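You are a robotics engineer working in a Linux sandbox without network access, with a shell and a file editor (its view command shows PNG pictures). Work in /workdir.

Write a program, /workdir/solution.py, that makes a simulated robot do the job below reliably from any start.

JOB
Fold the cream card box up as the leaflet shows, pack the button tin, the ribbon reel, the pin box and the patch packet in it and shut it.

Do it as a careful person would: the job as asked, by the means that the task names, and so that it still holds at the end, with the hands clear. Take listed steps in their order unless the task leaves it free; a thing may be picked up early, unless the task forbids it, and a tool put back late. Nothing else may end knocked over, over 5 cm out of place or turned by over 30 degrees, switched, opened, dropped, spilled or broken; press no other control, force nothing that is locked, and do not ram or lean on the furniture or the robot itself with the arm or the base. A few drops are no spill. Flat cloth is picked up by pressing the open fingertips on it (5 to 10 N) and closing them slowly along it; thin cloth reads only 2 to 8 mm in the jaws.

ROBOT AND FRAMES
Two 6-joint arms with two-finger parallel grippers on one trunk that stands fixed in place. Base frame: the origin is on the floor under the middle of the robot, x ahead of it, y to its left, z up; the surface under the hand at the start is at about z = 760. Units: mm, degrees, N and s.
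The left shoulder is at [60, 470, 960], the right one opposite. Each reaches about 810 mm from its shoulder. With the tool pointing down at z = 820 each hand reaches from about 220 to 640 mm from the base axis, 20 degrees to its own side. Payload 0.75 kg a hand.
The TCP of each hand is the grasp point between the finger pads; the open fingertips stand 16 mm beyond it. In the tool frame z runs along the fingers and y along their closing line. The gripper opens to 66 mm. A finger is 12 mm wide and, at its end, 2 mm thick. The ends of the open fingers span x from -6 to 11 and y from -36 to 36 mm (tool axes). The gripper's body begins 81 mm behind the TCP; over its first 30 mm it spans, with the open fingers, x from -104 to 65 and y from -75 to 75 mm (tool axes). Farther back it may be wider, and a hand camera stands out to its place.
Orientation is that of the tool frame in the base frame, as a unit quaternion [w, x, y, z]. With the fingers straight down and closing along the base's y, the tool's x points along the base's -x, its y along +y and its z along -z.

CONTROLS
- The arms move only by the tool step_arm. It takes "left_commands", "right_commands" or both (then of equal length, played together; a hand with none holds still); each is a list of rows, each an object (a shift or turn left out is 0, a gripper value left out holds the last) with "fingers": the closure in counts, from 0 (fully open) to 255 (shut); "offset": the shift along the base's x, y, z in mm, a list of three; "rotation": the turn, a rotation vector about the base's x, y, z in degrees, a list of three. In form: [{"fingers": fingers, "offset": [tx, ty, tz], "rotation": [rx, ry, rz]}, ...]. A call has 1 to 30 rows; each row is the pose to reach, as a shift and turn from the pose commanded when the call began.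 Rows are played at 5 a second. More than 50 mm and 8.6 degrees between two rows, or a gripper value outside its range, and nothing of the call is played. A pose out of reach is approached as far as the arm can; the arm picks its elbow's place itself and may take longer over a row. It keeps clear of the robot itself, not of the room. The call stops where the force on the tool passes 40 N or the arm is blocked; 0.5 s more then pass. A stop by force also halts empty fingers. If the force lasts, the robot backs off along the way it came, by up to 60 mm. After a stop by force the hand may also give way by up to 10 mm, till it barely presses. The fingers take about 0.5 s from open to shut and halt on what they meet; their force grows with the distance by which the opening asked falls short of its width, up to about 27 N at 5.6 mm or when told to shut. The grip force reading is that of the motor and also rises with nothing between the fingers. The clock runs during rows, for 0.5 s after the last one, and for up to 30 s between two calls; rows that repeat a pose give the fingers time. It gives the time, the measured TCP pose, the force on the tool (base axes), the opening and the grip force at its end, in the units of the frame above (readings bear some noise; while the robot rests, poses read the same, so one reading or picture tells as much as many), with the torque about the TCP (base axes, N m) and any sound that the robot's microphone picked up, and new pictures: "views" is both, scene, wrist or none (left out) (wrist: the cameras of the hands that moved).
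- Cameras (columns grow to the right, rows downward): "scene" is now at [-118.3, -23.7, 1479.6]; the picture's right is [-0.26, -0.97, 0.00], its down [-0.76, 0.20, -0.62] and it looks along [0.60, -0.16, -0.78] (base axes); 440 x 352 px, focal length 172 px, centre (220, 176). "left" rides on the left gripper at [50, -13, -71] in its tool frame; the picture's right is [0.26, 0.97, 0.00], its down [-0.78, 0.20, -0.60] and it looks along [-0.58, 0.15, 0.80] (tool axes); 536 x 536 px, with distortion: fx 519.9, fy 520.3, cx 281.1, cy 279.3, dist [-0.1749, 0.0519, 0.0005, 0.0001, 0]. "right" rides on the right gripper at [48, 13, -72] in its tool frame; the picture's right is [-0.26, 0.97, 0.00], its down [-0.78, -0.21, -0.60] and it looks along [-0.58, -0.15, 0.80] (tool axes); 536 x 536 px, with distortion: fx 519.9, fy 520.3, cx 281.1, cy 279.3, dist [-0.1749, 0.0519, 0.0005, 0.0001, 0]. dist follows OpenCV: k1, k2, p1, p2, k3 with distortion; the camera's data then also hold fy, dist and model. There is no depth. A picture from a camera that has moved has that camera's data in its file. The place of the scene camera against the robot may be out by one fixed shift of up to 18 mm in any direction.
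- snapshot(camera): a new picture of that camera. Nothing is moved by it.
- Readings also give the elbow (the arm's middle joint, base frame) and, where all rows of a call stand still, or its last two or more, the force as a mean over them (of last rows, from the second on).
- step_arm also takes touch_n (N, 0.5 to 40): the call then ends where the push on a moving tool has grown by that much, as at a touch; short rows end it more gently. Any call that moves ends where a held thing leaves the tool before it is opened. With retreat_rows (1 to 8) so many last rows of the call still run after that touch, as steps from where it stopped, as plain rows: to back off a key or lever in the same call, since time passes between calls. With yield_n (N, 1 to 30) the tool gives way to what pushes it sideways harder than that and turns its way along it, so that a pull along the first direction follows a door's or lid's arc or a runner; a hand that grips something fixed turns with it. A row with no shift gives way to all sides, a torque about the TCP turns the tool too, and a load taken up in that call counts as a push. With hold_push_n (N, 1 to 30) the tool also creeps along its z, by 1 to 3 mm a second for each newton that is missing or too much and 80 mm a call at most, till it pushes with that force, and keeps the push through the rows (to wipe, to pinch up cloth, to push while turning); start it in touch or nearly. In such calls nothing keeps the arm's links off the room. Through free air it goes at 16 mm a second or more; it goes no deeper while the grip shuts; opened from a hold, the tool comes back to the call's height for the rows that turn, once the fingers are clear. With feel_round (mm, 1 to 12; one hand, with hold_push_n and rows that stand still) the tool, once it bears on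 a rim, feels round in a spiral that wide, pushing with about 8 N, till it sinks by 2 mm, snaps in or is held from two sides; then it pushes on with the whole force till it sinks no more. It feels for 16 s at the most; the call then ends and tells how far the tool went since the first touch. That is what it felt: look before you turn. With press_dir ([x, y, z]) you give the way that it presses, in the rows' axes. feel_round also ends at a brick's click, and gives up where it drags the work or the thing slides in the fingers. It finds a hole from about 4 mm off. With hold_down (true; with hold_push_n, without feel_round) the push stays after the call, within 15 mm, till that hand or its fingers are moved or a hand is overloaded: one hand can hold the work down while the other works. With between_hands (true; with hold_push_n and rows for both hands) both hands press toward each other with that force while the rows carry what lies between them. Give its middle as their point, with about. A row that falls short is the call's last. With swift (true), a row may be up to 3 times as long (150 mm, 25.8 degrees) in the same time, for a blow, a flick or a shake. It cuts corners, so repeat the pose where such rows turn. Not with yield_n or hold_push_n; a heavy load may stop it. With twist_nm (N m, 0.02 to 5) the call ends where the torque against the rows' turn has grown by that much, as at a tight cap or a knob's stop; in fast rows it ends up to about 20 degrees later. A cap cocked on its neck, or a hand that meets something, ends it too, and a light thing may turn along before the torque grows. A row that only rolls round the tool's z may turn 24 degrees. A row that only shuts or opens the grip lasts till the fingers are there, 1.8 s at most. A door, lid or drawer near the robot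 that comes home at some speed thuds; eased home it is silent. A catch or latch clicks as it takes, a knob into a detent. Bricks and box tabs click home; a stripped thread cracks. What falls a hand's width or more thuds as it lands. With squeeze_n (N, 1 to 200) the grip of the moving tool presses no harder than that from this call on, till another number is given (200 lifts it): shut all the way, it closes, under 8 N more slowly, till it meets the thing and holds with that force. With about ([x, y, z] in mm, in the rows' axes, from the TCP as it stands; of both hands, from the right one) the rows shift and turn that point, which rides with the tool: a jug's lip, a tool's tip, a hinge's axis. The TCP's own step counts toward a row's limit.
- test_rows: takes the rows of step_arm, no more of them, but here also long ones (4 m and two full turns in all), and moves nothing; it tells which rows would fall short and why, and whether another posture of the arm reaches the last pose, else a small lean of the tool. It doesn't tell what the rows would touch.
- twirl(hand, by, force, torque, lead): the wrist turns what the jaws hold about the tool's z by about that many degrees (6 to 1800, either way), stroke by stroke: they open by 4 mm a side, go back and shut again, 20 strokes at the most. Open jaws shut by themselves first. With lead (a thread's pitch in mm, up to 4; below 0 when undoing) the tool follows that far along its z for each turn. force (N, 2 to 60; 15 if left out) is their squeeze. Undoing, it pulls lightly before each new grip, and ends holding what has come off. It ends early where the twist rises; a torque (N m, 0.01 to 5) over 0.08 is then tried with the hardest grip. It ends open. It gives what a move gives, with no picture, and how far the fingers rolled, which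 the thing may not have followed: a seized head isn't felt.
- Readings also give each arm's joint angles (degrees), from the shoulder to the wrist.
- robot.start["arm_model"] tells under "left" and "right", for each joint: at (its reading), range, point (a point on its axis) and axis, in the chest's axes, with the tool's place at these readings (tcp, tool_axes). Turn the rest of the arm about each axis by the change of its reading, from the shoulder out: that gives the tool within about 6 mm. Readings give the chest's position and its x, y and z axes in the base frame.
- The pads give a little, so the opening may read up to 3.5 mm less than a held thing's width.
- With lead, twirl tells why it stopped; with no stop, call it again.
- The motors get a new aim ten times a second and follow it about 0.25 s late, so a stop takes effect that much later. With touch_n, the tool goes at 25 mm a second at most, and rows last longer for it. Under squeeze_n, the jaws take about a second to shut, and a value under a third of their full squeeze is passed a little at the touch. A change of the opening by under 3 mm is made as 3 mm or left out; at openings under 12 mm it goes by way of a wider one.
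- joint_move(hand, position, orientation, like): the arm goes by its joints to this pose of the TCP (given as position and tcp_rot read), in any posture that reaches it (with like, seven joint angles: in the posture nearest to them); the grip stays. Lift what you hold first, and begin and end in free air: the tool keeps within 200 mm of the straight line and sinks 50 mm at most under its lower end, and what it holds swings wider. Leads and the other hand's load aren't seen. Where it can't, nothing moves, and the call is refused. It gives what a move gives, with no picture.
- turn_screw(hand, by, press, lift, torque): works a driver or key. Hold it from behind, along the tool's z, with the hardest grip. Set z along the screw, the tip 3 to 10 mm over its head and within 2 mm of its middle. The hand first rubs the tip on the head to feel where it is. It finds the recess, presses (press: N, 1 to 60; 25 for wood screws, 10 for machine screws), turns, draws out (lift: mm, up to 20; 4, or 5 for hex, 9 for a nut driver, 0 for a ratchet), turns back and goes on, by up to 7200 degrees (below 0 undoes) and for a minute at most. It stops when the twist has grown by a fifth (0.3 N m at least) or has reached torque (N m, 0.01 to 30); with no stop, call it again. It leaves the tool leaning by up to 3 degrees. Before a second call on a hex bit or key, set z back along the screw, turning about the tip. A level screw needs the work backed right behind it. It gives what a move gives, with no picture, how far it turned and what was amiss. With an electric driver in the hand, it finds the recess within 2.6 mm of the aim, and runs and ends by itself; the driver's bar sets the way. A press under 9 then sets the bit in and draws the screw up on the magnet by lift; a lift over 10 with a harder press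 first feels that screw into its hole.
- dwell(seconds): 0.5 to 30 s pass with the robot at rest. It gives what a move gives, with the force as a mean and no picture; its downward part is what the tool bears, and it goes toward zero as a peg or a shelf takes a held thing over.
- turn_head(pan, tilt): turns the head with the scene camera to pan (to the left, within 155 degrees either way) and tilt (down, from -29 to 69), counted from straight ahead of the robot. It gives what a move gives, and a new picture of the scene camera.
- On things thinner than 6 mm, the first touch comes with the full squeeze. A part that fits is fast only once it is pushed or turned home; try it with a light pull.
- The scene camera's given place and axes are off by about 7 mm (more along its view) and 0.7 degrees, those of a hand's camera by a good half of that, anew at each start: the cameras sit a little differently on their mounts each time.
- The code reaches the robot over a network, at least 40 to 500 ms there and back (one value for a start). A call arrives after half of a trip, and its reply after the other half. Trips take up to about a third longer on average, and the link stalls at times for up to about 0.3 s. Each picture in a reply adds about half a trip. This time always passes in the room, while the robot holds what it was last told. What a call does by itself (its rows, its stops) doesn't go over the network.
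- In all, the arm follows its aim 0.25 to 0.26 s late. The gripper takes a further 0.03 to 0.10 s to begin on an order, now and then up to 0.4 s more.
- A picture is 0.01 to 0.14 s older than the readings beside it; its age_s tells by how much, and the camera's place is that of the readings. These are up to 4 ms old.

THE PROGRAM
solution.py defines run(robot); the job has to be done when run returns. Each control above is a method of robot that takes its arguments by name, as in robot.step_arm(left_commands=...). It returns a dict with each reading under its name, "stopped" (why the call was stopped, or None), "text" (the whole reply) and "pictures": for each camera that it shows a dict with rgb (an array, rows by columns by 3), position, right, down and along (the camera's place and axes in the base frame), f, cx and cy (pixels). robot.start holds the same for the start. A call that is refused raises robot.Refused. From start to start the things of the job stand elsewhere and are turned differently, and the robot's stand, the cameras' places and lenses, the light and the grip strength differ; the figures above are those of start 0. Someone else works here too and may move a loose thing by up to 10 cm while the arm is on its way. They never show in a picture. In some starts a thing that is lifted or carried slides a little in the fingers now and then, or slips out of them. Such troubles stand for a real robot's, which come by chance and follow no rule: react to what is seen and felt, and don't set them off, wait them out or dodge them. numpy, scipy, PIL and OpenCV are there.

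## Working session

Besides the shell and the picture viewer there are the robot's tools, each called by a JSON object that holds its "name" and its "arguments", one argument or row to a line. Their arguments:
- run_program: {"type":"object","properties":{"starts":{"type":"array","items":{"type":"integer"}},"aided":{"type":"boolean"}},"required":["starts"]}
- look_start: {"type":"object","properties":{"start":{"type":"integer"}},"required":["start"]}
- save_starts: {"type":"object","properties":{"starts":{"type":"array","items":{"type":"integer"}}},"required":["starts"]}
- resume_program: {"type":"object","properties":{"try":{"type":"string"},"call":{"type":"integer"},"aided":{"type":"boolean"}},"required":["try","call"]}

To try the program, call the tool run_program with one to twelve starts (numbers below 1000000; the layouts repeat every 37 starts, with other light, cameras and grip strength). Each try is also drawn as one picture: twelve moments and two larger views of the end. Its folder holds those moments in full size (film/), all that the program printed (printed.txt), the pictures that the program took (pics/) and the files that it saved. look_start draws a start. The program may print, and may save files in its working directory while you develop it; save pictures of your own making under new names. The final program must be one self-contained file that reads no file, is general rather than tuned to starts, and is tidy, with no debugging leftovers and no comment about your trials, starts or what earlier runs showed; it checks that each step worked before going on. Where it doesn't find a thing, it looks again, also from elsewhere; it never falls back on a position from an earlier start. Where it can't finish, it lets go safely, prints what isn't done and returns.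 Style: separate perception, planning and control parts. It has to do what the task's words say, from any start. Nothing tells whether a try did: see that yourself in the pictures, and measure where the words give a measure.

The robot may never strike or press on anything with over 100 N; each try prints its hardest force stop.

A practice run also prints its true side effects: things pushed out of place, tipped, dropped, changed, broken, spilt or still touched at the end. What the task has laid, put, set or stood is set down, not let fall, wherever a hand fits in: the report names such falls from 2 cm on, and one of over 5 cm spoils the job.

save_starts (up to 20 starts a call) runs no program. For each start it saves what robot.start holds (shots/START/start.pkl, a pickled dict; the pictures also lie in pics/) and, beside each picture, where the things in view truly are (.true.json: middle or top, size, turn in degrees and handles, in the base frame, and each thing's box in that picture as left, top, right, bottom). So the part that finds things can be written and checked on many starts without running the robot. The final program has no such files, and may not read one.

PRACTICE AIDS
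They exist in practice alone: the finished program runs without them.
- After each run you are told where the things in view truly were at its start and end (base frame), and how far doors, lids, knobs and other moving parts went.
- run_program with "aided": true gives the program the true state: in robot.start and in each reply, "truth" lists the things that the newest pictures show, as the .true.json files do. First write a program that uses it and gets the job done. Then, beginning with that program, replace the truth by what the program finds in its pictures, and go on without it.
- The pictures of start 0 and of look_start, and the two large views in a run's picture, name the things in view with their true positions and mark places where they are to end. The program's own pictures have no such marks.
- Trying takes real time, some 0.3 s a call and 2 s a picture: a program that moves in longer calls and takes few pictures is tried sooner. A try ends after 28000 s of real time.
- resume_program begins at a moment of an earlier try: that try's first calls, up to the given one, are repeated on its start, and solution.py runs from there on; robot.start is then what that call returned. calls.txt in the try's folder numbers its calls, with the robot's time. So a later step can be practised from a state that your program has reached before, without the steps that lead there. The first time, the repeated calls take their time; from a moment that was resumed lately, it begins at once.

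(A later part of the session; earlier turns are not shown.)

{"name": "run_program", "arguments": {
  "starts": [3,7,30,5,0,11],
  "aided": true
}}

```text
start 3: the program ran to its end; ended at 2438 s after 1197 calls; force stops 1, the hardest at 40 N; side effects: none; picture: runs/085_start3/film.png
truly, at the start (base frame, mm): cream card box middle [382.0, -309.0, 761.0], turned -178.0 degrees; button tin middle [350.0, 54.0, 774.0], turned 126.0 degrees; cream card box inside top [382.0, -310.0, 763.0], turned -178.0 degrees; ribbon reel middle [370.0, 174.0, 774.0], turned 126.0 degrees; pin box middle [300.0, 124.0, 773.0], turned 126.0 degrees; patch packet middle [420.0, 104.0, 774.0], turned 126.0 degrees; cream card box front wall middle [377.0, -191.0, 761.0], turned to -0.0 degrees (shut 90.0, open 0.0); cream card box wall top middle [375.0, -163.0, 761.0], turned to -0.0 degrees (shut 90.0, open 0.0); cream card box inner wall middle [374.0, -134.0, 761.0], turned to 0.0 degrees (shut 90.0, open 0.0); cream card box right front ear middle [255.0, -196.0, 761.0], turned to 0.0 degrees (shut 90.0, open 0.0); cream card box left front ear middle [499.0, -186.0, 761.0], turned to -0.0 degrees (shut 90.0, open 0.0); cream card box right side middle [260.0, -314.0, 761.0], turned to 0.0 degrees (shut 90.0, open 0.0); wooden tray middle [360.0, 114.0, 766.0], turned 126.0 degrees; cream card box left side middle [504.0, -303.0, 761.0], turned to -0.0 degrees (shut 90.0, open 0.0); cream card box back wall middle [387.0, -426.0, 761.0], turned to -0.0 degrees (shut 90.0, open 0.0); cream card box right back ear middle [265.0, -430.0, 761.0], turned to 0.0 degrees (shut 90.0, open 0.0)
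truly, at the end (base frame, mm): cream card box middle [357.0, -172.0, 761.0], turned 165.0 degrees; button tin middle [314.0, -203.0, 773.0], turned -34.0 degrees; cream card box inside top [357.0, -174.0, 763.0], turned 165.0 degrees; ribbon reel middle [391.0, -150.0, 773.0], turned 117.0 degrees; pin box middle [381.0, -221.0, 772.0], turned -15.0 degrees; patch packet middle [332.0, -133.0, 773.0], turned -15.0 degrees; blue shorts middle [319.0, 391.0, 791.0], its own corners (two of the hem, then the upper outer ends) [[270.0, 407.0, 761.0], [312.0, 291.0, 761.0], [353.0, 340.0, 761.0], [350.0, 385.0, 761.0]], the middle of its top edge [412.0, 421.0, 765.0], 26% lying open; cream card box lid middle [331.0, -267.0, 885.0], turned to 53.7 degrees (shut 90.0, open 0.0); cream card box lid flap middle [343.0, -224.0, 969.0], turned to 71.5 degrees (shut 90.0, open 0.0); red t-shirt middle [536.0, 400.0, 792.0], its own corners (two of the hem, then the upper outer ends) [[457.0, 396.0, 761.0], [529.0, 404.0, 761.0], [585.0, 302.0, 761.0], [481.0, 477.0, 761.0]], the middle of its top edge [620.0, 378.0, 765.0], 20% lying open; cream card box right lid wing middle [250.0, -224.0, 883.0], turned to 96.2 degrees (shut 90.0, open 0.0); wooden tray middle [360.0, 114.0, 766.0], turned 126.0 degrees; cream card box back wall middle [329.0, -276.0, 782.0], turned to 52.4 degrees (shut 90.0, open 0.0); cream card box right back ear middle [269.0, -240.0, 787.0], turned to 89.4 degrees (shut 90.0, open 0.0); wrist strap middle [526.0, -780.0, 762.0]; cream card box left side middle [451.0, -198.0, 787.0], turned to 89.6 degrees (shut 90.0, open 0.0)
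truly, parts that move: cream card box front wall turns from 90 (shut) to 0 (open) degrees: -0 at the start, -0.7 to 95 on the way, 89.5 at the end; cream card box wall top turns from 90 (shut) to 0 (open) degrees: -0 at the start, -0 to 83.3 on the way, 81.3 at the end; cream card box inner wall turns from 90 (shut) to 0 (open) degrees: 0 at the start, 0 to 154.1 on the way, 97.8 at the end; cream card box right front ear turns from 90 (shut) to 0 (open) degrees: 0 at the start, -26.1 to 150.9 on the way, 89.6 at the end; cream card box left front ear turns from 90 (shut) to 0 (open) degrees: -0 at the start, -39.9 to 144.2 on the way, 89.6 at the end; cream card box right side turns from 90 (shut) to 0 (open) degrees: 0 at the start, 0 to 148.2 on the way, 90.3 at the end; cream card box left side turns from 90 (shut) to 0 (open) degrees: -0 at the start, -0 to 150.4 on the way, 89.6 at the end; cream card box back wall turns from 90 (shut) to 0 (open) degrees: -0 at the start, -2 to 90.5 on the way, 52.4 at the end
FAIL the box is not seen as it should be

start 7: the program ran to its end; ended at 247 s after 115 calls; force stops 1, the hardest at 40 N; side effects: kit is still touched; kit flap is still touched; picture: runs/085_start7/film.png
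truly, at the start (base frame, mm): cream card box middle [445.0, -350.0, 762.0], turned 180.0 degrees; button tin middle [412.0, 126.0, 774.0], turned -17.0 degrees; cream card box inside top [445.0, -352.0, 763.0], turned 180.0 degrees; ribbon reel middle [470.0, 18.0, 774.0], turned -17.0 degrees; pin box middle [495.0, 101.0, 773.0], turned -17.0 degrees; patch packet middle [387.0, 43.0, 774.0], turned -17.0 degrees; wooden tray middle [441.0, 72.0, 766.0], turned -17.0 degrees; cream card box right front ear middle [323.0, -233.0, 761.0], turned to 0.0 degrees (shut 90.0, open 0.0); cream card box front wall middle [445.0, -233.0, 761.0], turned to 0.0 degrees (shut 90.0, open 0.0); cream card box wall top middle [445.0, -204.0, 761.0], turned to -0.0 degrees (shut 90.0, open 0.0); cream card box inner wall middle [445.0, -176.0, 761.0], turned to -0.0 degrees (shut 90.0, open 0.0); cream card box right side middle [323.0, -350.0, 762.0], turned to 0.0 degrees (shut 90.0, open 0.0); cream card box left front ear middle [567.0, -233.0, 762.0], turned to 0.0 degrees (shut 90.0, open 0.0); cream card box right back ear middle [323.0, -467.0, 762.0], turned to -0.0 degrees (shut 90.0, open 0.0); cream card box left side middle [567.0, -350.0, 762.0], turned to 0.0 degrees (shut 90.0, open 0.0); blue shorts middle [369.0, 341.0, 791.0], its own corners (two of the hem, then the upper outer ends) [[320.0, 357.0, 761.0], [362.0, 241.0, 761.0], [403.0, 290.0, 761.0], [400.0, 335.0, 761.0]], the middle of its top edge [462.0, 371.0, 765.0], 26% lying open
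truly, at the end (base frame, mm): cream card box middle [369.0, -578.0, 1079.0], turned 102.0 degrees; button tin middle [412.0, 126.0, 774.0], turned -17.0 degrees; cream card box inside top [366.0, -577.0, 1079.0], turned 102.0 degrees; ribbon reel middle [470.0, 18.0, 774.0], turned -17.0 degrees; pin box middle [495.0, 101.0, 773.0], turned -17.0 degrees; patch packet middle [387.0, 43.0, 774.0], turned -17.0 degrees; cream card box right side middle [349.0, -515.0, 998.0], turned to 78.7 degrees (shut 90.0, open 0.0); cream card box right front ear middle [453.0, -463.0, 1005.0], turned to -12.6 degrees (shut 90.0, open 0.0); cream card box back wall middle [264.0, -608.0, 1075.0], turned to 51.8 degrees (shut 90.0, open 0.0); cream card box right back ear middle [245.0, -564.0, 978.0], turned to -12.5 degrees (shut 90.0, open 0.0); cream card box front wall middle [473.0, -527.0, 1093.0], turned to 0.0 degrees (shut 90.0, open 0.0); cream card box wall top middle [499.0, -515.0, 1096.0], turned to -0.0 degrees (shut 90.0, open 0.0); cream card box left side middle [374.0, -620.0, 1192.0], turned to 23.7 degrees (shut 90.0, open 0.0); cream card box inner wall middle [525.0, -502.0, 1099.0], turned to 0.0 degrees (shut 90.0, open 0.0); cream card box right lid wing middle [157.0, -509.0, 1007.0], turned to -1.4 degrees (shut 90.0, open 0.0); cream card box lid middle [170.0, -557.0, 1108.0], turned to 9.0 degrees (shut 90.0, open 0.0)
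truly, parts that move: cream card box right front ear turns from 90 (shut) to 0 (open) degrees: 0 at the start, -26.3 to 0 on the way, -12.6 at the end; cream card box front wall turns from 90 (shut) to 0 (open) degrees: 0 at the start, 0 to 0.4 on the way, 0 at the end; cream card box wall top turns from 90 (shut) to 0 (open) degrees: -0 at the start, -0 to -0 on the way, -0 at the end; cream card box inner wall turns from 90 (shut) to 0 (open) degrees: -0 at the start, -0 to -0 on the way, 0 at the end; cream card box right side turns from 90 (shut) to 0 (open) degrees: 0 at the start, 0 to 147.1 on the way, 78.7 at the end; cream card box left front ear turns from 90 (shut) to 0 (open) degrees: 0 at the start, 0 to 0.1 on the way, 0.1 at the end; cream card box right back ear turns from 90 (shut) to 0 (open) degrees: -0 at the start, -26.3 to -0 on the way, -12.5 at the end; cream card box left side turns from 90 (shut) to 0 (open) degrees: 0 at the start, -1.5 to 47.2 on the way, 23.7 at the end
FAIL the box is not seen as it should be

start 30: the program ran to its end; ended at 879 s after 468 calls; force stops 2, the hardest at 40 N; side effects: none; picture: runs/085_start30/film.png
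truly, at the start (base frame, mm): cream card box middle [459.0, -405.0, 761.0], turned 173.0 degrees; button tin middle [427.0, -22.0, 774.0], turned 103.0 degrees; cream card box inside top [459.0, -407.0, 763.0], turned 173.0 degrees; ribbon reel middle [492.0, 81.0, 774.0], turned 103.0 degrees; pin box middle [408.0, 62.0, 773.0], turned 103.0 degrees; patch packet middle [511.0, -2.0, 774.0], turned 103.0 degrees; wooden tray middle [459.0, 30.0, 766.0], turned 103.0 degrees; cream card box right front ear middle [352.0, -274.0, 761.0], turned to -0.0 degrees (shut 90.0, open 0.0); cream card box front wall middle [473.0, -288.0, 761.0], turned to -0.0 degrees (shut 90.0, open 0.0); cream card box right side middle [338.0, -390.0, 761.0], turned to 0.0 degrees (shut 90.0, open 0.0); cream card box wall top middle [476.0, -260.0, 761.0], turned to -0.0 degrees (shut 90.0, open 0.0); cream card box inner wall middle [480.0, -232.0, 761.0], turned to -0.0 degrees (shut 90.0, open 0.0); blue shorts middle [419.0, 291.0, 791.0], its own corners (two of the hem, then the upper outer ends) [[370.0, 307.0, 761.0], [412.0, 192.0, 761.0], [453.0, 240.0, 761.0], [450.0, 285.0, 761.0]], the middle of its top edge [512.0, 321.0, 765.0], 26% lying open; cream card box right back ear middle [324.0, -506.0, 761.0], turned to 0.0 degrees (shut 90.0, open 0.0); cream card box left front ear middle [594.0, -303.0, 761.0], turned to -0.0 degrees (shut 90.0, open 0.0); cream card box back wall middle [445.0, -521.0, 761.0], turned to -0.0 degrees (shut 90.0, open 0.0)
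truly, at the end (base frame, mm): cream card box middle [400.0, -322.0, 762.0], turned -179.0 degrees; button tin middle [427.0, -22.0, 774.0], turned 103.0 degrees; cream card box inside top [400.0, -324.0, 763.0], turned -179.0 degrees; ribbon reel middle [492.0, 81.0, 774.0], turned 103.0 degrees; pin box middle [408.0, 62.0, 773.0], turned 103.0 degrees; patch packet middle [511.0, -2.0, 774.0], turned 103.0 degrees; cream card box right back ear middle [329.0, -417.0, 791.0], turned to 78.6 degrees (shut 90.0, open 0.0); blue shorts middle [419.0, 291.0, 791.0], its own corners (two of the hem, then the upper outer ends) [[370.0, 307.0, 761.0], [412.0, 192.0, 761.0], [453.0, 240.0, 761.0], [450.0, 285.0, 761.0]], the middle of its top edge [512.0, 321.0, 765.0], 26% lying open; cream card box right lid wing middle [291.0, -556.0, 762.0], turned to 0.1 degrees (shut 90.0, open 0.0); cream card box lid middle [403.0, -551.0, 761.0], turned to 0.0 degrees (shut 90.0, open 0.0); cream card box back wall middle [401.0, -439.0, 762.0], turned to -0.0 degrees (shut 90.0, open 0.0); cream card box left back ear middle [479.0, -413.0, 795.0], turned to 82.1 degrees (shut 90.0, open 0.0); cream card box lid flap middle [405.0, -659.0, 762.0], turned to 0.0 degrees (shut 90.0, open 0.0); cream card box right side middle [299.0, -324.0, 787.0], turned to 81.5 degrees (shut 90.0, open 0.0); cream card box left lid wing middle [515.0, -553.0, 762.0], turned to 0.3 degrees (shut 90.0, open 0.0); cream card box left side middle [504.0, -321.0, 786.0], turned to 71.9 degrees (shut 90.0, open 0.0)
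truly, parts that move: cream card box right front ear turns from 90 (shut) to 0 (open) degrees: -0 at the start, -31.9 to 150.1 on the way, 82.1 at the end; cream card box front wall turns from 90 (shut) to 0 (open) degrees: -0 at the start, -1.2 to 0.2 on the way, 0 at the end; cream card box right side turns from 90 (shut) to 0 (open) degrees: 0 at the start, 0 to 148.2 on the way, 81.5 at the end; cream card box wall top turns from 90 (shut) to 0 (open) degrees: -0 at the start, -0 to 133.7 on the way, 74.3 at the end; cream card box inner wall turns from 90 (shut) to 0 (open) degrees: -0 at the start, -1.2 to 42.7 on the way, 21.1 at the end; cream card box right back ear turns from 90 (shut) to 0 (open) degrees: 0 at the start, -31.9 to 144 on the way, 78.6 at the end; cream card box left front ear turns from 90 (shut) to 0 (open) degrees: -0 at the start, -26.8 to 137.9 on the way, 74.1 at the end; cream card box back wall turns from 90 (shut) to 0 (open) degrees: -0 at the start, -0.3 to 0.3 on the way, -0 at the end
FAIL the inner springs back

start 5: the program ran to its end; ended at 191 s after 92 calls; force stops 1, the hardest at 40 N; side effects: kit flap is still touched; picture: runs/085_start5/film.png
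truly, at the start (base frame, mm): cream card box middle [445.0, -250.0, 761.0], turned 180.0 degrees; button tin middle [423.0, 169.0, 774.0], turned -93.0 degrees; cream card box inside top [445.0, -252.0, 763.0], turned 180.0 degrees; ribbon reel middle [333.0, 87.0, 774.0], turned -93.0 degrees; pin box middle [419.0, 83.0, 773.0], turned -93.0 degrees; patch packet middle [337.0, 173.0, 774.0], turned -93.0 degrees; wooden tray middle [378.0, 128.0, 766.0], turned -93.0 degrees; cream card box right side middle [323.0, -250.0, 761.0], turned to 0.0 degrees (shut 90.0, open 0.0); cream card box right front ear middle [323.0, -133.0, 761.0], turned to -0.0 degrees (shut 90.0, open 0.0); cream card box front wall middle [445.0, -133.0, 761.0], turned to -0.0 degrees (shut 90.0, open 0.0); cream card box wall top middle [445.0, -104.0, 761.0], turned to 0.0 degrees (shut 90.0, open 0.0); cream card box inner wall middle [445.0, -76.0, 761.0], turned to 0.0 degrees (shut 90.0, open 0.0); cream card box right back ear middle [323.0, -367.0, 761.0], turned to 0.0 degrees (shut 90.0, open 0.0); cream card box back wall middle [445.0, -368.0, 761.0], turned to -0.0 degrees (shut 90.0, open 0.0); cream card box left side middle [567.0, -250.0, 761.0], turned to -0.0 degrees (shut 90.0, open 0.0); cream card box left front ear middle [567.0, -133.0, 761.0], turned to -0.0 degrees (shut 90.0, open 0.0)
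truly, at the end (base frame, mm): cream card box middle [470.0, -431.0, 845.0], turned 111.0 degrees; button tin middle [423.0, 169.0, 774.0], turned -93.0 degrees; cream card box inside top [469.0, -431.0, 848.0], turned 111.0 degrees; ribbon reel middle [333.0, 87.0, 774.0], turned -93.0 degrees; pin box middle [419.0, 83.0, 773.0], turned -93.0 degrees; patch packet middle [337.0, 173.0, 774.0], turned -93.0 degrees; cream card box lid middle [266.0, -512.0, 902.0], turned to 2.0 degrees (shut 90.0, open 0.0); cream card box back wall middle [370.0, -471.0, 888.0], turned to -20.2 degrees (shut 90.0, open 0.0); cream card box left lid wing middle [303.0, -618.0, 897.0], turned to -0.0 degrees (shut 90.0, open 0.0); cream card box left back ear middle [416.0, -585.0, 890.0], turned to -2.2 degrees (shut 90.0, open 0.0); cream card box right back ear middle [339.0, -362.0, 918.0], turned to -0.1 degrees (shut 90.0, open 0.0); cream card box right lid wing middle [223.0, -409.0, 908.0], turned to 1.2 degrees (shut 90.0, open 0.0); cream card box lid flap middle [167.0, -551.0, 917.0], turned to 1.7 degrees (shut 90.0, open 0.0); cream card box left side middle [514.0, -545.0, 840.0], turned to 0.8 degrees (shut 90.0, open 0.0); blue shorts middle [369.0, 441.0, 791.0], its own corners (two of the hem, then the upper outer ends) [[320.0, 457.0, 761.0], [362.0, 341.0, 761.0], [403.0, 390.0, 761.0], [400.0, 435.0, 761.0]], the middle of its top edge [462.0, 471.0, 765.0], 26% lying open; cream card box right side middle [436.0, -322.0, 867.0], turned to 44.5 degrees (shut 90.0, open 0.0)
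truly, parts that move: cream card box right side turns from 90 (shut) to 0 (open) degrees: 0 at the start, 0 to 88.4 on the way, 44.5 at the end; cream card box right front ear turns from 90 (shut) to 0 (open) degrees: -0 at the start, -0 to -0 on the way, 0 at the end; cream card box front wall turns from 90 (shut) to 0 (open) degrees: -0 at the start, -0 to 0.1 on the way, 0.1 at the end; cream card box wall top turns from 90 (shut) to 0 (open) degrees: 0 at the start, -0.1 to 0 on the way, -0.1 at the end; cream card box inner wall turns from 90 (shut) to 0 (open) degrees: 0 at the start, -0.1 to 0 on the way, -0.1 at the end; cream card box right back ear turns from 90 (shut) to 0 (open) degrees: 0 at the start, -0.1 to 0 on the way, -0.1 at the end; cream card box back wall turns from 90 (shut) to 0 (open) degrees: -0 at the start, -67.1 to -0 on the way, -20.2 at the end; cream card box left side turns from 90 (shut) to 0 (open) degrees: -0 at the start, -0 to 0.8 on the way, 0.8 at the end
FAIL the right hand met something on its way

start 0: the program ran to its end; ended at 803 s after 437 calls; force stops 2, the hardest at 40 N; side effects: none; picture: runs/085_start0/film.png
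truly, at the start (base frame, mm): cream card box middle [397.0, -302.0, 761.0], turned 174.0 degrees; button tin middle [319.0, 50.0, 774.0], turned 90.0 degrees; cream card box inside top [397.0, -304.0, 763.0], turned 174.0 degrees; ribbon reel middle [405.0, 136.0, 774.0], turned 90.0 degrees; pin box middle [319.0, 136.0, 773.0], turned 90.0 degrees; patch packet middle [405.0, 50.0, 774.0], turned 90.0 degrees; wooden tray middle [362.0, 93.0, 766.0], turned 90.0 degrees; cream card box right side middle [275.0, -290.0, 761.0], turned to 0.0 degrees (shut 90.0, open 0.0); cream card box front wall middle [409.0, -186.0, 761.0], turned to -0.0 degrees (shut 90.0, open 0.0); cream card box right front ear middle [288.0, -173.0, 761.0], turned to -0.0 degrees (shut 90.0, open 0.0); cream card box wall top middle [412.0, -157.0, 761.0], turned to 0.0 degrees (shut 90.0, open 0.0); cream card box inner wall middle [415.0, -129.0, 761.0], turned to 0.0 degrees (shut 90.0, open 0.0); cream card box back wall middle [385.0, -419.0, 761.0], turned to -0.0 degrees (shut 90.0, open 0.0); cream card box left side middle [518.0, -315.0, 761.0], turned to -0.0 degrees (shut 90.0, open 0.0); cream card box right back ear middle [263.0, -406.0, 761.0], turned to 0.0 degrees (shut 90.0, open 0.0); cream card box left front ear middle [530.0, -198.0, 761.0], turned to -0.0 degrees (shut 90.0, open 0.0)
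truly, at the end (base frame, mm): cream card box middle [386.0, -256.0, 762.0], turned -180.0 degrees; button tin middle [319.0, 50.0, 774.0], turned 90.0 degrees; cream card box inside top [386.0, -258.0, 763.0], turned -180.0 degrees; ribbon reel middle [405.0, 136.0, 774.0], turned 90.0 degrees; pin box middle [319.0, 136.0, 773.0], turned 90.0 degrees; patch packet middle [405.0, 50.0, 774.0], turned 90.0 degrees; blue shorts middle [319.0, 391.0, 791.0], its own corners (two of the hem, then the upper outer ends) [[270.0, 407.0, 761.0], [312.0, 291.0, 761.0], [353.0, 340.0, 761.0], [350.0, 385.0, 761.0]], the middle of its top edge [412.0, 421.0, 765.0], 26% lying open; cream card box lid middle [386.0, -485.0, 761.0], turned to 0.0 degrees (shut 90.0, open 0.0); cream card box right lid wing middle [274.0, -489.0, 762.0], turned to 0.2 degrees (shut 90.0, open 0.0); cream card box lid flap middle [386.0, -593.0, 762.0], turned to 0.0 degrees (shut 90.0, open 0.0); cream card box right back ear middle [310.0, -351.0, 793.0], turned to 77.0 degrees (shut 90.0, open 0.0); cream card box back wall middle [386.0, -373.0, 762.0], turned to -0.0 degrees (shut 90.0, open 0.0); cream card box left lid wing middle [498.0, -489.0, 762.0], turned to 0.5 degrees (shut 90.0, open 0.0); red t-shirt middle [536.0, 400.0, 792.0], its own corners (two of the hem, then the upper outer ends) [[457.0, 396.0, 761.0], [529.0, 404.0, 761.0], [585.0, 302.0, 761.0], [481.0, 477.0, 761.0]], the middle of its top edge [620.0, 378.0, 765.0], 20% lying open; cream card box left back ear middle [468.0, -351.0, 796.0], turned to 77.0 degrees (shut 90.0, open 0.0); wooden tray middle [362.0, 93.0, 766.0], turned 90.0 degrees
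truly, parts that move: cream card box right side turns from 90 (shut) to 0 (open) degrees: 0 at the start, 0 to 145.2 on the way, 75.7 at the end; cream card box front wall turns from 90 (shut) to 0 (open) degrees: -0 at the start, -0.3 to 83.3 on the way, 28.5 at the end; cream card box right front ear turns from 90 (shut) to 0 (open) degrees: -0 at the start, -20.6 to 146.9 on the way, 79 at the end; cream card box wall top turns from 90 (shut) to 0 (open) degrees: 0 at the start, -0.1 to 16.2 on the way, 3.6 at the end; cream card box inner wall turns from 90 (shut) to 0 (open) degrees: 0 at the start, -0.1 to 151.7 on the way, 72.5 at the end; cream card box back wall turns from 90 (shut) to 0 (open) degrees: -0 at the start, -0.5 to 0.7 on the way, -0 at the end; cream card box left side turns from 90 (shut) to 0 (open) degrees: -0 at the start, -0 to 142.9 on the way, 65.1 at the end; cream card box right back ear turns from 90 (shut) to 0 (open) degrees: 0 at the start, -20.6 to 143.2 on the way, 77 at the end
FAIL the front springs back

start 11: the program ran to its end; ended at 2219 s after 1143 calls; force stops 3, the hardest at 44 N; side effects: thread was pushed out of place; picture: runs/085_start11/film.png
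truly, at the start (base frame, mm): cream card box middle [392.0, -350.0, 762.0], turned -164.0 degrees; button tin middle [407.0, 32.0, 774.0], turned 109.0 degrees; cream card box inside top [393.0, -351.0, 763.0], turned -164.0 degrees; ribbon reel middle [461.0, 142.0, 774.0], turned 109.0 degrees; pin box middle [379.0, 114.0, 773.0], turned 109.0 degrees; patch packet middle [489.0, 60.0, 774.0], turned 109.0 degrees; wooden tray middle [434.0, 87.0, 766.0], turned 109.0 degrees; cream card box wall top middle [353.0, -209.0, 761.0], turned to 0.0 degrees (shut 90.0, open 0.0); cream card box front wall middle [360.0, -237.0, 761.0], turned to 0.0 degrees (shut 90.0, open 0.0); cream card box inner wall middle [345.0, -182.0, 761.0], turned to 0.0 degrees (shut 90.0, open 0.0); cream card box left front ear middle [478.0, -203.0, 762.0], turned to -0.0 degrees (shut 90.0, open 0.0); blue shorts middle [369.0, 341.0, 791.0], its own corners (two of the hem, then the upper outer ends) [[320.0, 357.0, 761.0], [362.0, 241.0, 761.0], [403.0, 290.0, 761.0], [400.0, 335.0, 761.0]], the middle of its top edge [462.0, 371.0, 765.0], 26% lying open; cream card box right front ear middle [243.0, -270.0, 761.0], turned to 0.0 degrees (shut 90.0, open 0.0); cream card box left side middle [510.0, -316.0, 762.0], turned to -0.0 degrees (shut 90.0, open 0.0); cream card box right side middle [275.0, -383.0, 761.0], turned to 0.0 degrees (shut 90.0, open 0.0); cream card box back wall middle [424.0, -463.0, 762.0], turned to 0.1 degrees (shut 90.0, open 0.0)
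truly, at the end (base frame, mm): cream card box middle [406.0, -215.0, 761.0], turned 171.0 degrees; button tin middle [364.0, -250.0, 773.0], turned -27.0 degrees; cream card box inside top [406.0, -216.0, 763.0], turned 171.0 degrees; ribbon reel middle [461.0, 142.0, 774.0], turned 109.0 degrees; pin box middle [380.0, 114.0, 773.0], turned 109.0 degrees; patch packet middle [489.0, 60.0, 774.0], turned 109.0 degrees; cream card box lid flap middle [360.0, -504.0, 887.0], turned to 48.4 degrees (shut 90.0, open 0.0); cream card box lid middle [372.0, -426.0, 823.0], turned to 9.7 degrees (shut 90.0, open 0.0); cream card box right lid wing middle [280.0, -404.0, 842.0], turned to 81.2 degrees (shut 90.0, open 0.0); cream card box left lid wing middle [464.0, -434.0, 842.0], turned to 90.6 degrees (shut 90.0, open 0.0); blue shorts middle [369.0, 341.0, 791.0], its own corners (two of the hem, then the upper outer ends) [[320.0, 357.0, 761.0], [362.0, 241.0, 761.0], [403.0, 290.0, 761.0], [400.0, 335.0, 761.0]], the middle of its top edge [462.0, 371.0, 765.0], 26% lying open; sewing thread middle [501.0, -427.0, 762.0]; cream card box back wall middle [388.0, -329.0, 771.0], turned to 20.5 degrees (shut 90.0, open 0.0); cream card box right back ear middle [322.0, -290.0, 790.0], turned to 90.9 degrees (shut 90.0, open 0.0); cream card box left back ear middle [463.0, -312.0, 790.0], turned to 91.4 degrees (shut 90.0, open 0.0); red t-shirt middle [586.0, 350.0, 792.0], its own corners (two of the hem, then the upper outer ends) [[507.0, 346.0, 761.0], [579.0, 354.0, 761.0], [635.0, 252.0, 761.0], [531.0, 427.0, 761.0]], the middle of its top edge [670.0, 328.0, 765.0], 20% lying open
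truly, parts that move: cream card box wall top turns from 90 (shut) to 0 (open) degrees: 0 at the start, 0 to 105.8 on the way, 56.6 at the end; cream card box front wall turns from 90 (shut) to 0 (open) degrees: 0 at the start, -0.6 to 95.9 on the way, 54.6 at the end; cream card box inner wall turns from 90 (shut) to 0 (open) degrees: 0 at the start, -1.2 to 70 on the way, 37.5 at the end; cream card box left front ear turns from 90 (shut) to 0 (open) degrees: -0 at the start, -35.9 to 143.6 on the way, 82.6 at the end; cream card box right front ear turns from 90 (shut) to 0 (open) degrees: 0 at the start, -23.3 to 151.4 on the way, 82.6 at the end; cream card box left side turns from 90 (shut) to 0 (open) degrees: -0 at the start, -0 to 150.8 on the way, 83 at the end; cream card box right side turns from 90 (shut) to 0 (open) degrees: 0 at the start, 0 to 147.1 on the way, 83 at the end; cream card box back wall turns from 90 (shut) to 0 (open) degrees: 0.1 at the start, -3.1 to 20.5 on the way, 20.5 at the end
FAIL they do not all stay in the box
```

```bash
cd /workdir; for d in runs/085_*; do echo "== $d"; grep -E "^CK|FAIL|END|STOP|SHORT|closure" $d/log.txt | cut -c1-60 | tr '\n' ';' | sed -E 's/(CK [a-z_]+ [0-9]+)[^;]*/\1/g'; echo; tail -2 $d/log.txt | cut -c1-260; done
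```

```text
== runs/085_start0
CK find_work 65;  STOP row 1 (right hand):  at 40 N (the readings are from a;  STOP row 2 (right hand):  at 40 N (the readings are from a;CK fold_sides 376;CK fold_ears 511;CK crease_hem 643;FAIL Unfinished('the front springs back') [('crease_front', ;END 803.4 s-=76 front=28 fe-=79 top=4 inner=72 s+=65 be-=77 ;
FAIL Unfinished('the front springs back') [('crease_front', 1843), ('crease', 1813)]
END 803.4 s-=76 front=28 fe-=79 top=4 inner=72 s+=65 be-=77 fe+=77 be+=77
== runs/085_start11
CK find_work 70;CK fold_sides 437;CK fold_ears 584;CK crease_hem 814;CK crease_front 893;  STOP row 3 (right hand):  at 40 N (the readings are from a;  SHORT right  an: row 1 (row 1: the arm can't take that pos;CK tuck_front 1091;  STOP row 3 (right hand):  at 40 N (the readings are from a;  STOP row 5 (right hand):  at 44 N (the readings are from a;CK crease_lid 1670;CK raise_lid 1831;FAIL Unfinished('they do not all stay in the box') [('pack',;END 2219.2 top=57 front=55 inner=38 fe+=83 fe-=83 s+=83 s-=8;
FAIL Unfinished('they do not all stay in the box') [('pack', 2004)]
END 2219.2 top=57 front=55 inner=38 fe+=83 fe-=83 s+=83 s-=83 back=20 be-=91 w-=81 lid=10 flap=48 w+=91 be+=91
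== runs/085_start3
CK find_work 72;  STOP row 4 (right hand):  at 40 N (the readings are from a;CK fold_sides 501;CK fold_ears 662;CK crease_hem 869;CK crease_front 1014;CK tuck_front 1214;CK crease_lid 1650;CK raise_lid 1811;CK pack 2204;FAIL Unfinished('the box is not seen as it should be') [('sh;END 2438.3 front=90 top=81 inner=98 fe-=90 fe+=90 s-=90 s+=9;
FAIL Unfinished('the box is not seen as it should be') [('shut', 2075), ('survey_lid', 2150), ('survey_lid', 2068), ('survey', 2145), ('survey', 1727)]
END 2438.3 front=90 top=81 inner=98 fe-=90 fe+=90 s-=90 s+=90 back=52 be-=89 w-=96 lid=54 be+=89 w+=99 flap=72
== runs/085_start30
CK find_work 64;  STOP row 2 (right hand):  at 40 N (the readings are from a;  STOP row 2 (right hand):  at 40 N (the readings are from a;CK fold_sides 428;CK fold_ears 584;FAIL Unfinished('the inner springs back') [('crease_hem', 18;END 879.3 fe-=82 s-=82 top=74 inner=21 be-=79 fe+=74 s+=72 b;
FAIL Unfinished('the inner springs back') [('crease_hem', 1839), ('crease', 1813)]
END 879.3 fe-=82 s-=82 top=74 inner=21 be-=79 fe+=74 s+=72 be+=82
== runs/085_start5
CK find_work 58;  STOP row 2 (right hand):  at 40 N (the readings are from a;  STOP row 4 (right hand): stopped in row 4 (right hand): th;FAIL Unfinished('the right hand met something on its way') [;END 190.6 s-=44 back=-20 s+=1 w-=1 lid=2 flap=2 be+=-2;
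  SOUND heard: thud
END 190.6 s-=44 back=-20 s+=1 w-=1 lid=2 flap=2 be+=-2
== runs/085_start7
CK find_work 73;  STOP row 2 (right hand):  at 40 N (the readings are from a;FAIL Unfinished('the box is not seen as it should be') [('fo;END 247.0 fe-=-13 s-=79 be-=-12 s+=24 back=52 w-=-1 lid=9 be;
FAIL Unfinished('the box is not seen as it should be') [('fold_sides', 1816), ('crease', 1811), ('survey', 2145), ('survey', 1727)]
END 247.0 fe-=-13 s-=79 be-=-12 s+=24 back=52 w-=-1 lid=9 be+=-21
```

```bash
cd /workdir && for s in 5 7 0 30; do echo "== $s"; cut -c1-230 runs/085_start$s/log.txt | head -60 | grep -v "^CK"; done
```

```text
== 5
 t50 cal right [-0.0 0.2 0.2 1.8 1.4 1.2 -0.3 0.3 0.2 0.8 -1.2 11.4] [-7.9 4.4 0.5]
 t63 r v11 [436 -244 1] [-9 6 1] 0.99/104 
  bend 0->45 d8 lean 0
 t103 r v12 [439 -243 1] [-7 7 1] 0.94/201 s-=20(-0 1.0)
  bend 20->75 d13 lean 0
 t132 r v13 [442 -243 1] [-7 7 1] 0.94/170 s-=30(-1 1.0)
  STOP row 2 (right hand):  at 40 N (the readings are from after the stop); the commanded pose is now the measured one
  bend 29->89 d16 lean 0
  STOP row 4 (right hand): stopped in row 4 (right hand): the arm was blocked (upper arm on something outside); the commanded pose is now the measured one
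 t181 r v17(x4) [442 -243 1] [105 16 55] 0.94/170 s-=46(-1 1.0) back=-67(+67 1.0) lid=-10(+10 0.0)
FAIL Unfinished('the right hand met something on its way') [('fold_sides', 1816), ('crease', 1811), ('survey', 2145), ('survey', 1718), ('travel', 1418)]
  SOUND heard: thud
END 190.6 s-=44 back=-20 s+=1 w-=1 lid=2 flap=2 be+=-2
== 7
 t65 cal right [0.0 -0.3 0.0 -0.4 2.7 0.1 -0.2 -0.2 -0.1 -2.0 4.7 8.8] [-8.8 -2.5 -0.2]
 t74 r v11 [437 -352 -0] [-8 -2 -0] 0.98/126 
  bend 0->50 d8 lean 0
 t109 r v12 [435 -351 -0] [-10 -1 -0] 0.93/206 s-=23(-1 1.0)
  bend 22->77 d13 lean 0
 t140 r v13 [438 -351 -0] [-10 -1 -0] 0.87/247 s-=34(-1 0.9)
  bend 33->148 d18 lean 0
 t169 r v14 [444 -351 0] [-8 -1 0] 0.94/227 s-=72(-2 0.9) fe-=-1(+5 0.9)
  STOP row 2 (right hand):  at 40 N (the readings are from after the stop); the commanded pose is now the measured one
  bend 70->162 d41 lean 0
 t232 r v20(x6) [444 -351 0] [55 -202 154] 0.94/227 s+=38(-38 1.0) s-=79(+9 0.9) fe-=-13(-5 0.9) be+=-21(+21 0.0) be-=-12(-6 0.9) back=-41(+41 0.6)
FAIL Unfinished('the box is not seen as it should be') [('fold_sides', 1816), ('crease', 1811), ('survey', 2145), ('survey', 1727)]
END 247.0 fe-=-13 s-=79 be-=-12 s+=24 back=52 w-=-1 lid=9 be+=-21
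== 0
 t57 cal right [-0.0 -0.1 -0.1 3.5 -1.8 2.6 0.0 0.1 0.1 3.1 -0.1 -2.5] [4.5 9.1 1.0]
 t71 r v11 [400 -292 -5] [3 10 1] 0.98/102 
  bend 0->45 d8 lean 0
 t106 r v12 [399 -290 -5] [3 12 1] 0.96/168 s-=20(-0 1.0)
  STOP row 1 (right hand):  at 40 N (the readings are from after the stop); the commanded pose is now the measured one
  bend 20->75 d13 lean 0
 t133 r v13 [403 -290 -5] [3 11 1] 0.90/219 s-=35(-1 0.9)
  bend 34->149 d18 lean 0
 t162 r v14 [404 -289 -5] [3 12 0] 0.82/217 s-=72(-0 0.7)
  bend 71->162 d42 lean 0
 t194 r v15 [409 -289 -5] [3 12 0] 0.86/219 s-=80(+0 0.8)
 t209 r v16 [386 -247 0] [1 11 1] 0.88/160 
 t248 cal left [0.9 0.1 0.0 0.5 1.5 -0.9 -0.0 0.0 0.1 -3.1 5.1 8.0] [0.8 10.9 1.1]
 t266 r v27 [386 -248 0] [1 10 1] 0.89/119 
  bend 0->50 d8 lean -9
 t296 r v28 [382 -249 0] [0 11 1] 0.90/204 s+=22(-0 1.0)
  bend 21->81 d13 lean -9
 t329 r v29 [374 -253 1] [0 9 1] 0.90/250 s+=40(-1 1.0)
 t344 r v30 [386 -245 -0] [2 10 1] 0.93/187 
  STOP row 2 (right hand):  at 40 N (the readings are from after the stop); the commanded pose is now the measured one
  bend 41->136 d22 lean -9
 t375 r v31 [384 -243 -0] [1 10 1] 0.86/304 s+=77(-0 0.9)
 t410 r v32 [388 -243 0] [3 10 1] 0.78/310 be+=78(-0 0.6)
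 t444 r v33 [389 -243 0] [3 11 1] 0.85/238 fe+=77(+0 0.9)
 t473 r v34 [387 -248 1] [4 8 1] 0.82/284 fe-=79(-0 0.6)
 t508 r v36(x2) [382 -245 0] [1 8 1] 0.78/360 be-=78(+1 0.7)
 t514 r v37 [383 -242 0] [2 11 1] 0.84/175 
  bend 0->55 d10 lean 0
 t548 r v38 [382 -247 0] [3 8 1] 0.77/246 inner=17(-0 1.0)
  bend 17->77 d14 lean 0
 t579 r v39 [379 -250 0] [2 10 0] 0.80/274 inner=27(+3 0.9)
  bend 29->94 d18 lean 0
 t610 r v40 [379 -256 1] [3 10 1] 0.70/339 inner=40(+4 0.7)
  bend 44->159 d25 lean 0
 t642 r v41 [377 -255 1] [3 9 1] 0.86/314 inner=81(+4 1.0)
 t644 r v42 [378 -254 1] [4 10 1] 0.80/347 
  bend 0->50 d6 lean 0
 t674 r v43 [377 -253 1] [3 11 1] 0.74/332 front=21(+2 0.6)
  bend 23->73 d6 lean 0
 t708 r v44 [374 -256 1] [1 11 1] 0.77/338 front=32(+1 0.7)
 t728 r v45 [387 -244 0] [1 11 1] 0.84/298 
  bend 24->79 d7 lean 0
 t763 r v46 [391 -245 0] [5 10 1] 0.77/362 front=40(-3 0.8) inner=75(+11 0.9)
  bend 36->84 d13 lean 0
 t791 r v47 [390 -246 1] [4 10 1] 0.77/336 front=28(-7 0.6) inner=72(+14 0.7)
FAIL Unfinished('the front springs back') [('crease_front', 1843), ('crease', 1813)]
END 803.4 s-=76 front=28 fe-=79 top=4 inner=72 s+=65 be-=77 fe+=77 be+=77
== 30
 t56 cal right [0.0 -0.2 0.1 -0.4 -1.0 -1.8 -0.1 -0.1 -0.1 -2.5 -2.3 6.2] [2.5 -1.5 0.0]
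 t67 r v11 [462 -406 -7] [3 -1 0] 0.99/77 
  STOP row 2 (right hand):  at 40 N (the readings are from after the stop); the commanded pose is now the measured one
  bend 0->50 d8 lean 0
 t101 r v12 [464 -406 -7] [3 0 -0] 0.95/189 s-=23(-1 1.0)
  bend 22->77 d13 lean 0
 t132 r v13 [463 -407 -7] [4 -1 -0] 0.78/262 s-=38(-1 0.9)
  STOP row 2 (right hand):  at 40 N (the readings are from after the stop); the commanded pose is now the measured one
  bend 37->152 d20 lean 0
 t162 r v14 [465 -407 -7] [2 -1 -0] 0.74/214 s-=74(+0 0.6) fe-=-1(+5 0.9)
  bend 74->162 d44 lean 0
 t195 r v15 [472 -408 -7] [3 -1 -0] 0.85/224 s-=83(+0 0.7)
 t216 r v16 [409 -311 0] [4 0 0] 0.92/161 
 t256 cal left [-0.2 -0.4 -0.0 1.1 1.4 -0.3 -0.4 -0.0 -0.1 3.3 1.0 3.1] [3.9 0.2 0.1]
 t274 r v27 [408 -312 -0] [3 -1 -0] 0.85/118 
  bend 0->50 d8 lean -16
 t308 r v28 [403 -313 0] [2 -1 0] 0.72/224 s+=22(-0 0.8)
  bend 22->77 d13 lean -16
 t347 r v29 [390 -315 1] [4 -0 -0] 0.81/247 s+=38(-0 1.0)
 t363 r v30 [409 -314 -0] [3 -1 -0] 0.97/188 
  bend 39->149 d21 lean -16
 t394 r v31 [408 -314 -0] [4 0 -0] 0.82/303 s+=74(-0 0.9)
  bend 74->162 d44 lean -16
 t427 r v32 [404 -315 0] [4 0 0] 0.86/292 s+=84(-0 0.9)
 t466 r v33 [405 -308 -0] [2 5 -0] 0.74/292 be+=83(-9 0.6)
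 t505 r v34 [407 -315 -1] [3 0 0] 0.83/249 s-=82(+18 0.6) fe+=74(+0 0.8)
 t540 r v35 [404 -319 -0] [3 -2 -0] 0.87/288 fe-=82(+0 0.7)
 t581 r v37(x2) [404 -315 -1] [5 -3 -1] 0.75/359 be-=79(+1 0.7)
 t587 r v38 [403 -313 -0] [4 -1 -0] 0.85/202 
  bend 0->55 d10 lean 0
 t624 r v39 [402 -318 -0] [4 -2 -0] 0.86/279 top=13(-13 1.0) inner=-1(+13 1.0)
  bend 12->72 d11 lean 0
 t657 r v40 [400 -322 0] [3 -2 0] 0.86/274 top=20(-20 0.9) inner=-1(+22 0.9)
  bend 21->86 d15 lean 0
 t692 r v41 [397 -325 0] [3 -1 0] 0.75/250 top=30(-30 0.7) inner=1(+32 0.8)
 t712 r v42 [409 -315 -0] [4 -4 -0] 0.71/248 top=30(-30 0.9) inner=1(+35 0.8)
  bend 35->155 d20 lean 0
 t750 r v43 [407 -326 0] [3 -0 0] 0.72/290 top=52(-52 0.8) inner=21(+55 0.8)
  bend 76->165 d46 lean 0
 t791 r v45(x2) [405 -326 0] [2 -1 0] 0.76/334 top=70(-70 0.7) inner=21(+51 0.7)
  bend 72->165 d43 lean 0
 t829 r v47(x2) [403 -326 0] [2 -1 -1] 0.77/334 top=74(-74 0.7) inner=21(+51 0.7)
  bend 72->165 d43 lean 0
 t867 r v49(x2) [402 -323 1] [2 -1 -0] 0.78/332 top=74(-74 0.7) inner=21(+51 0.8)
FAIL Unfinished('the inner springs back') [('crease_hem', 1839), ('crease', 1813)]
END 879.3 fe-=82 s-=82 top=74 inner=21 be-=79 fe+=74 s+=72 be+=82
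```

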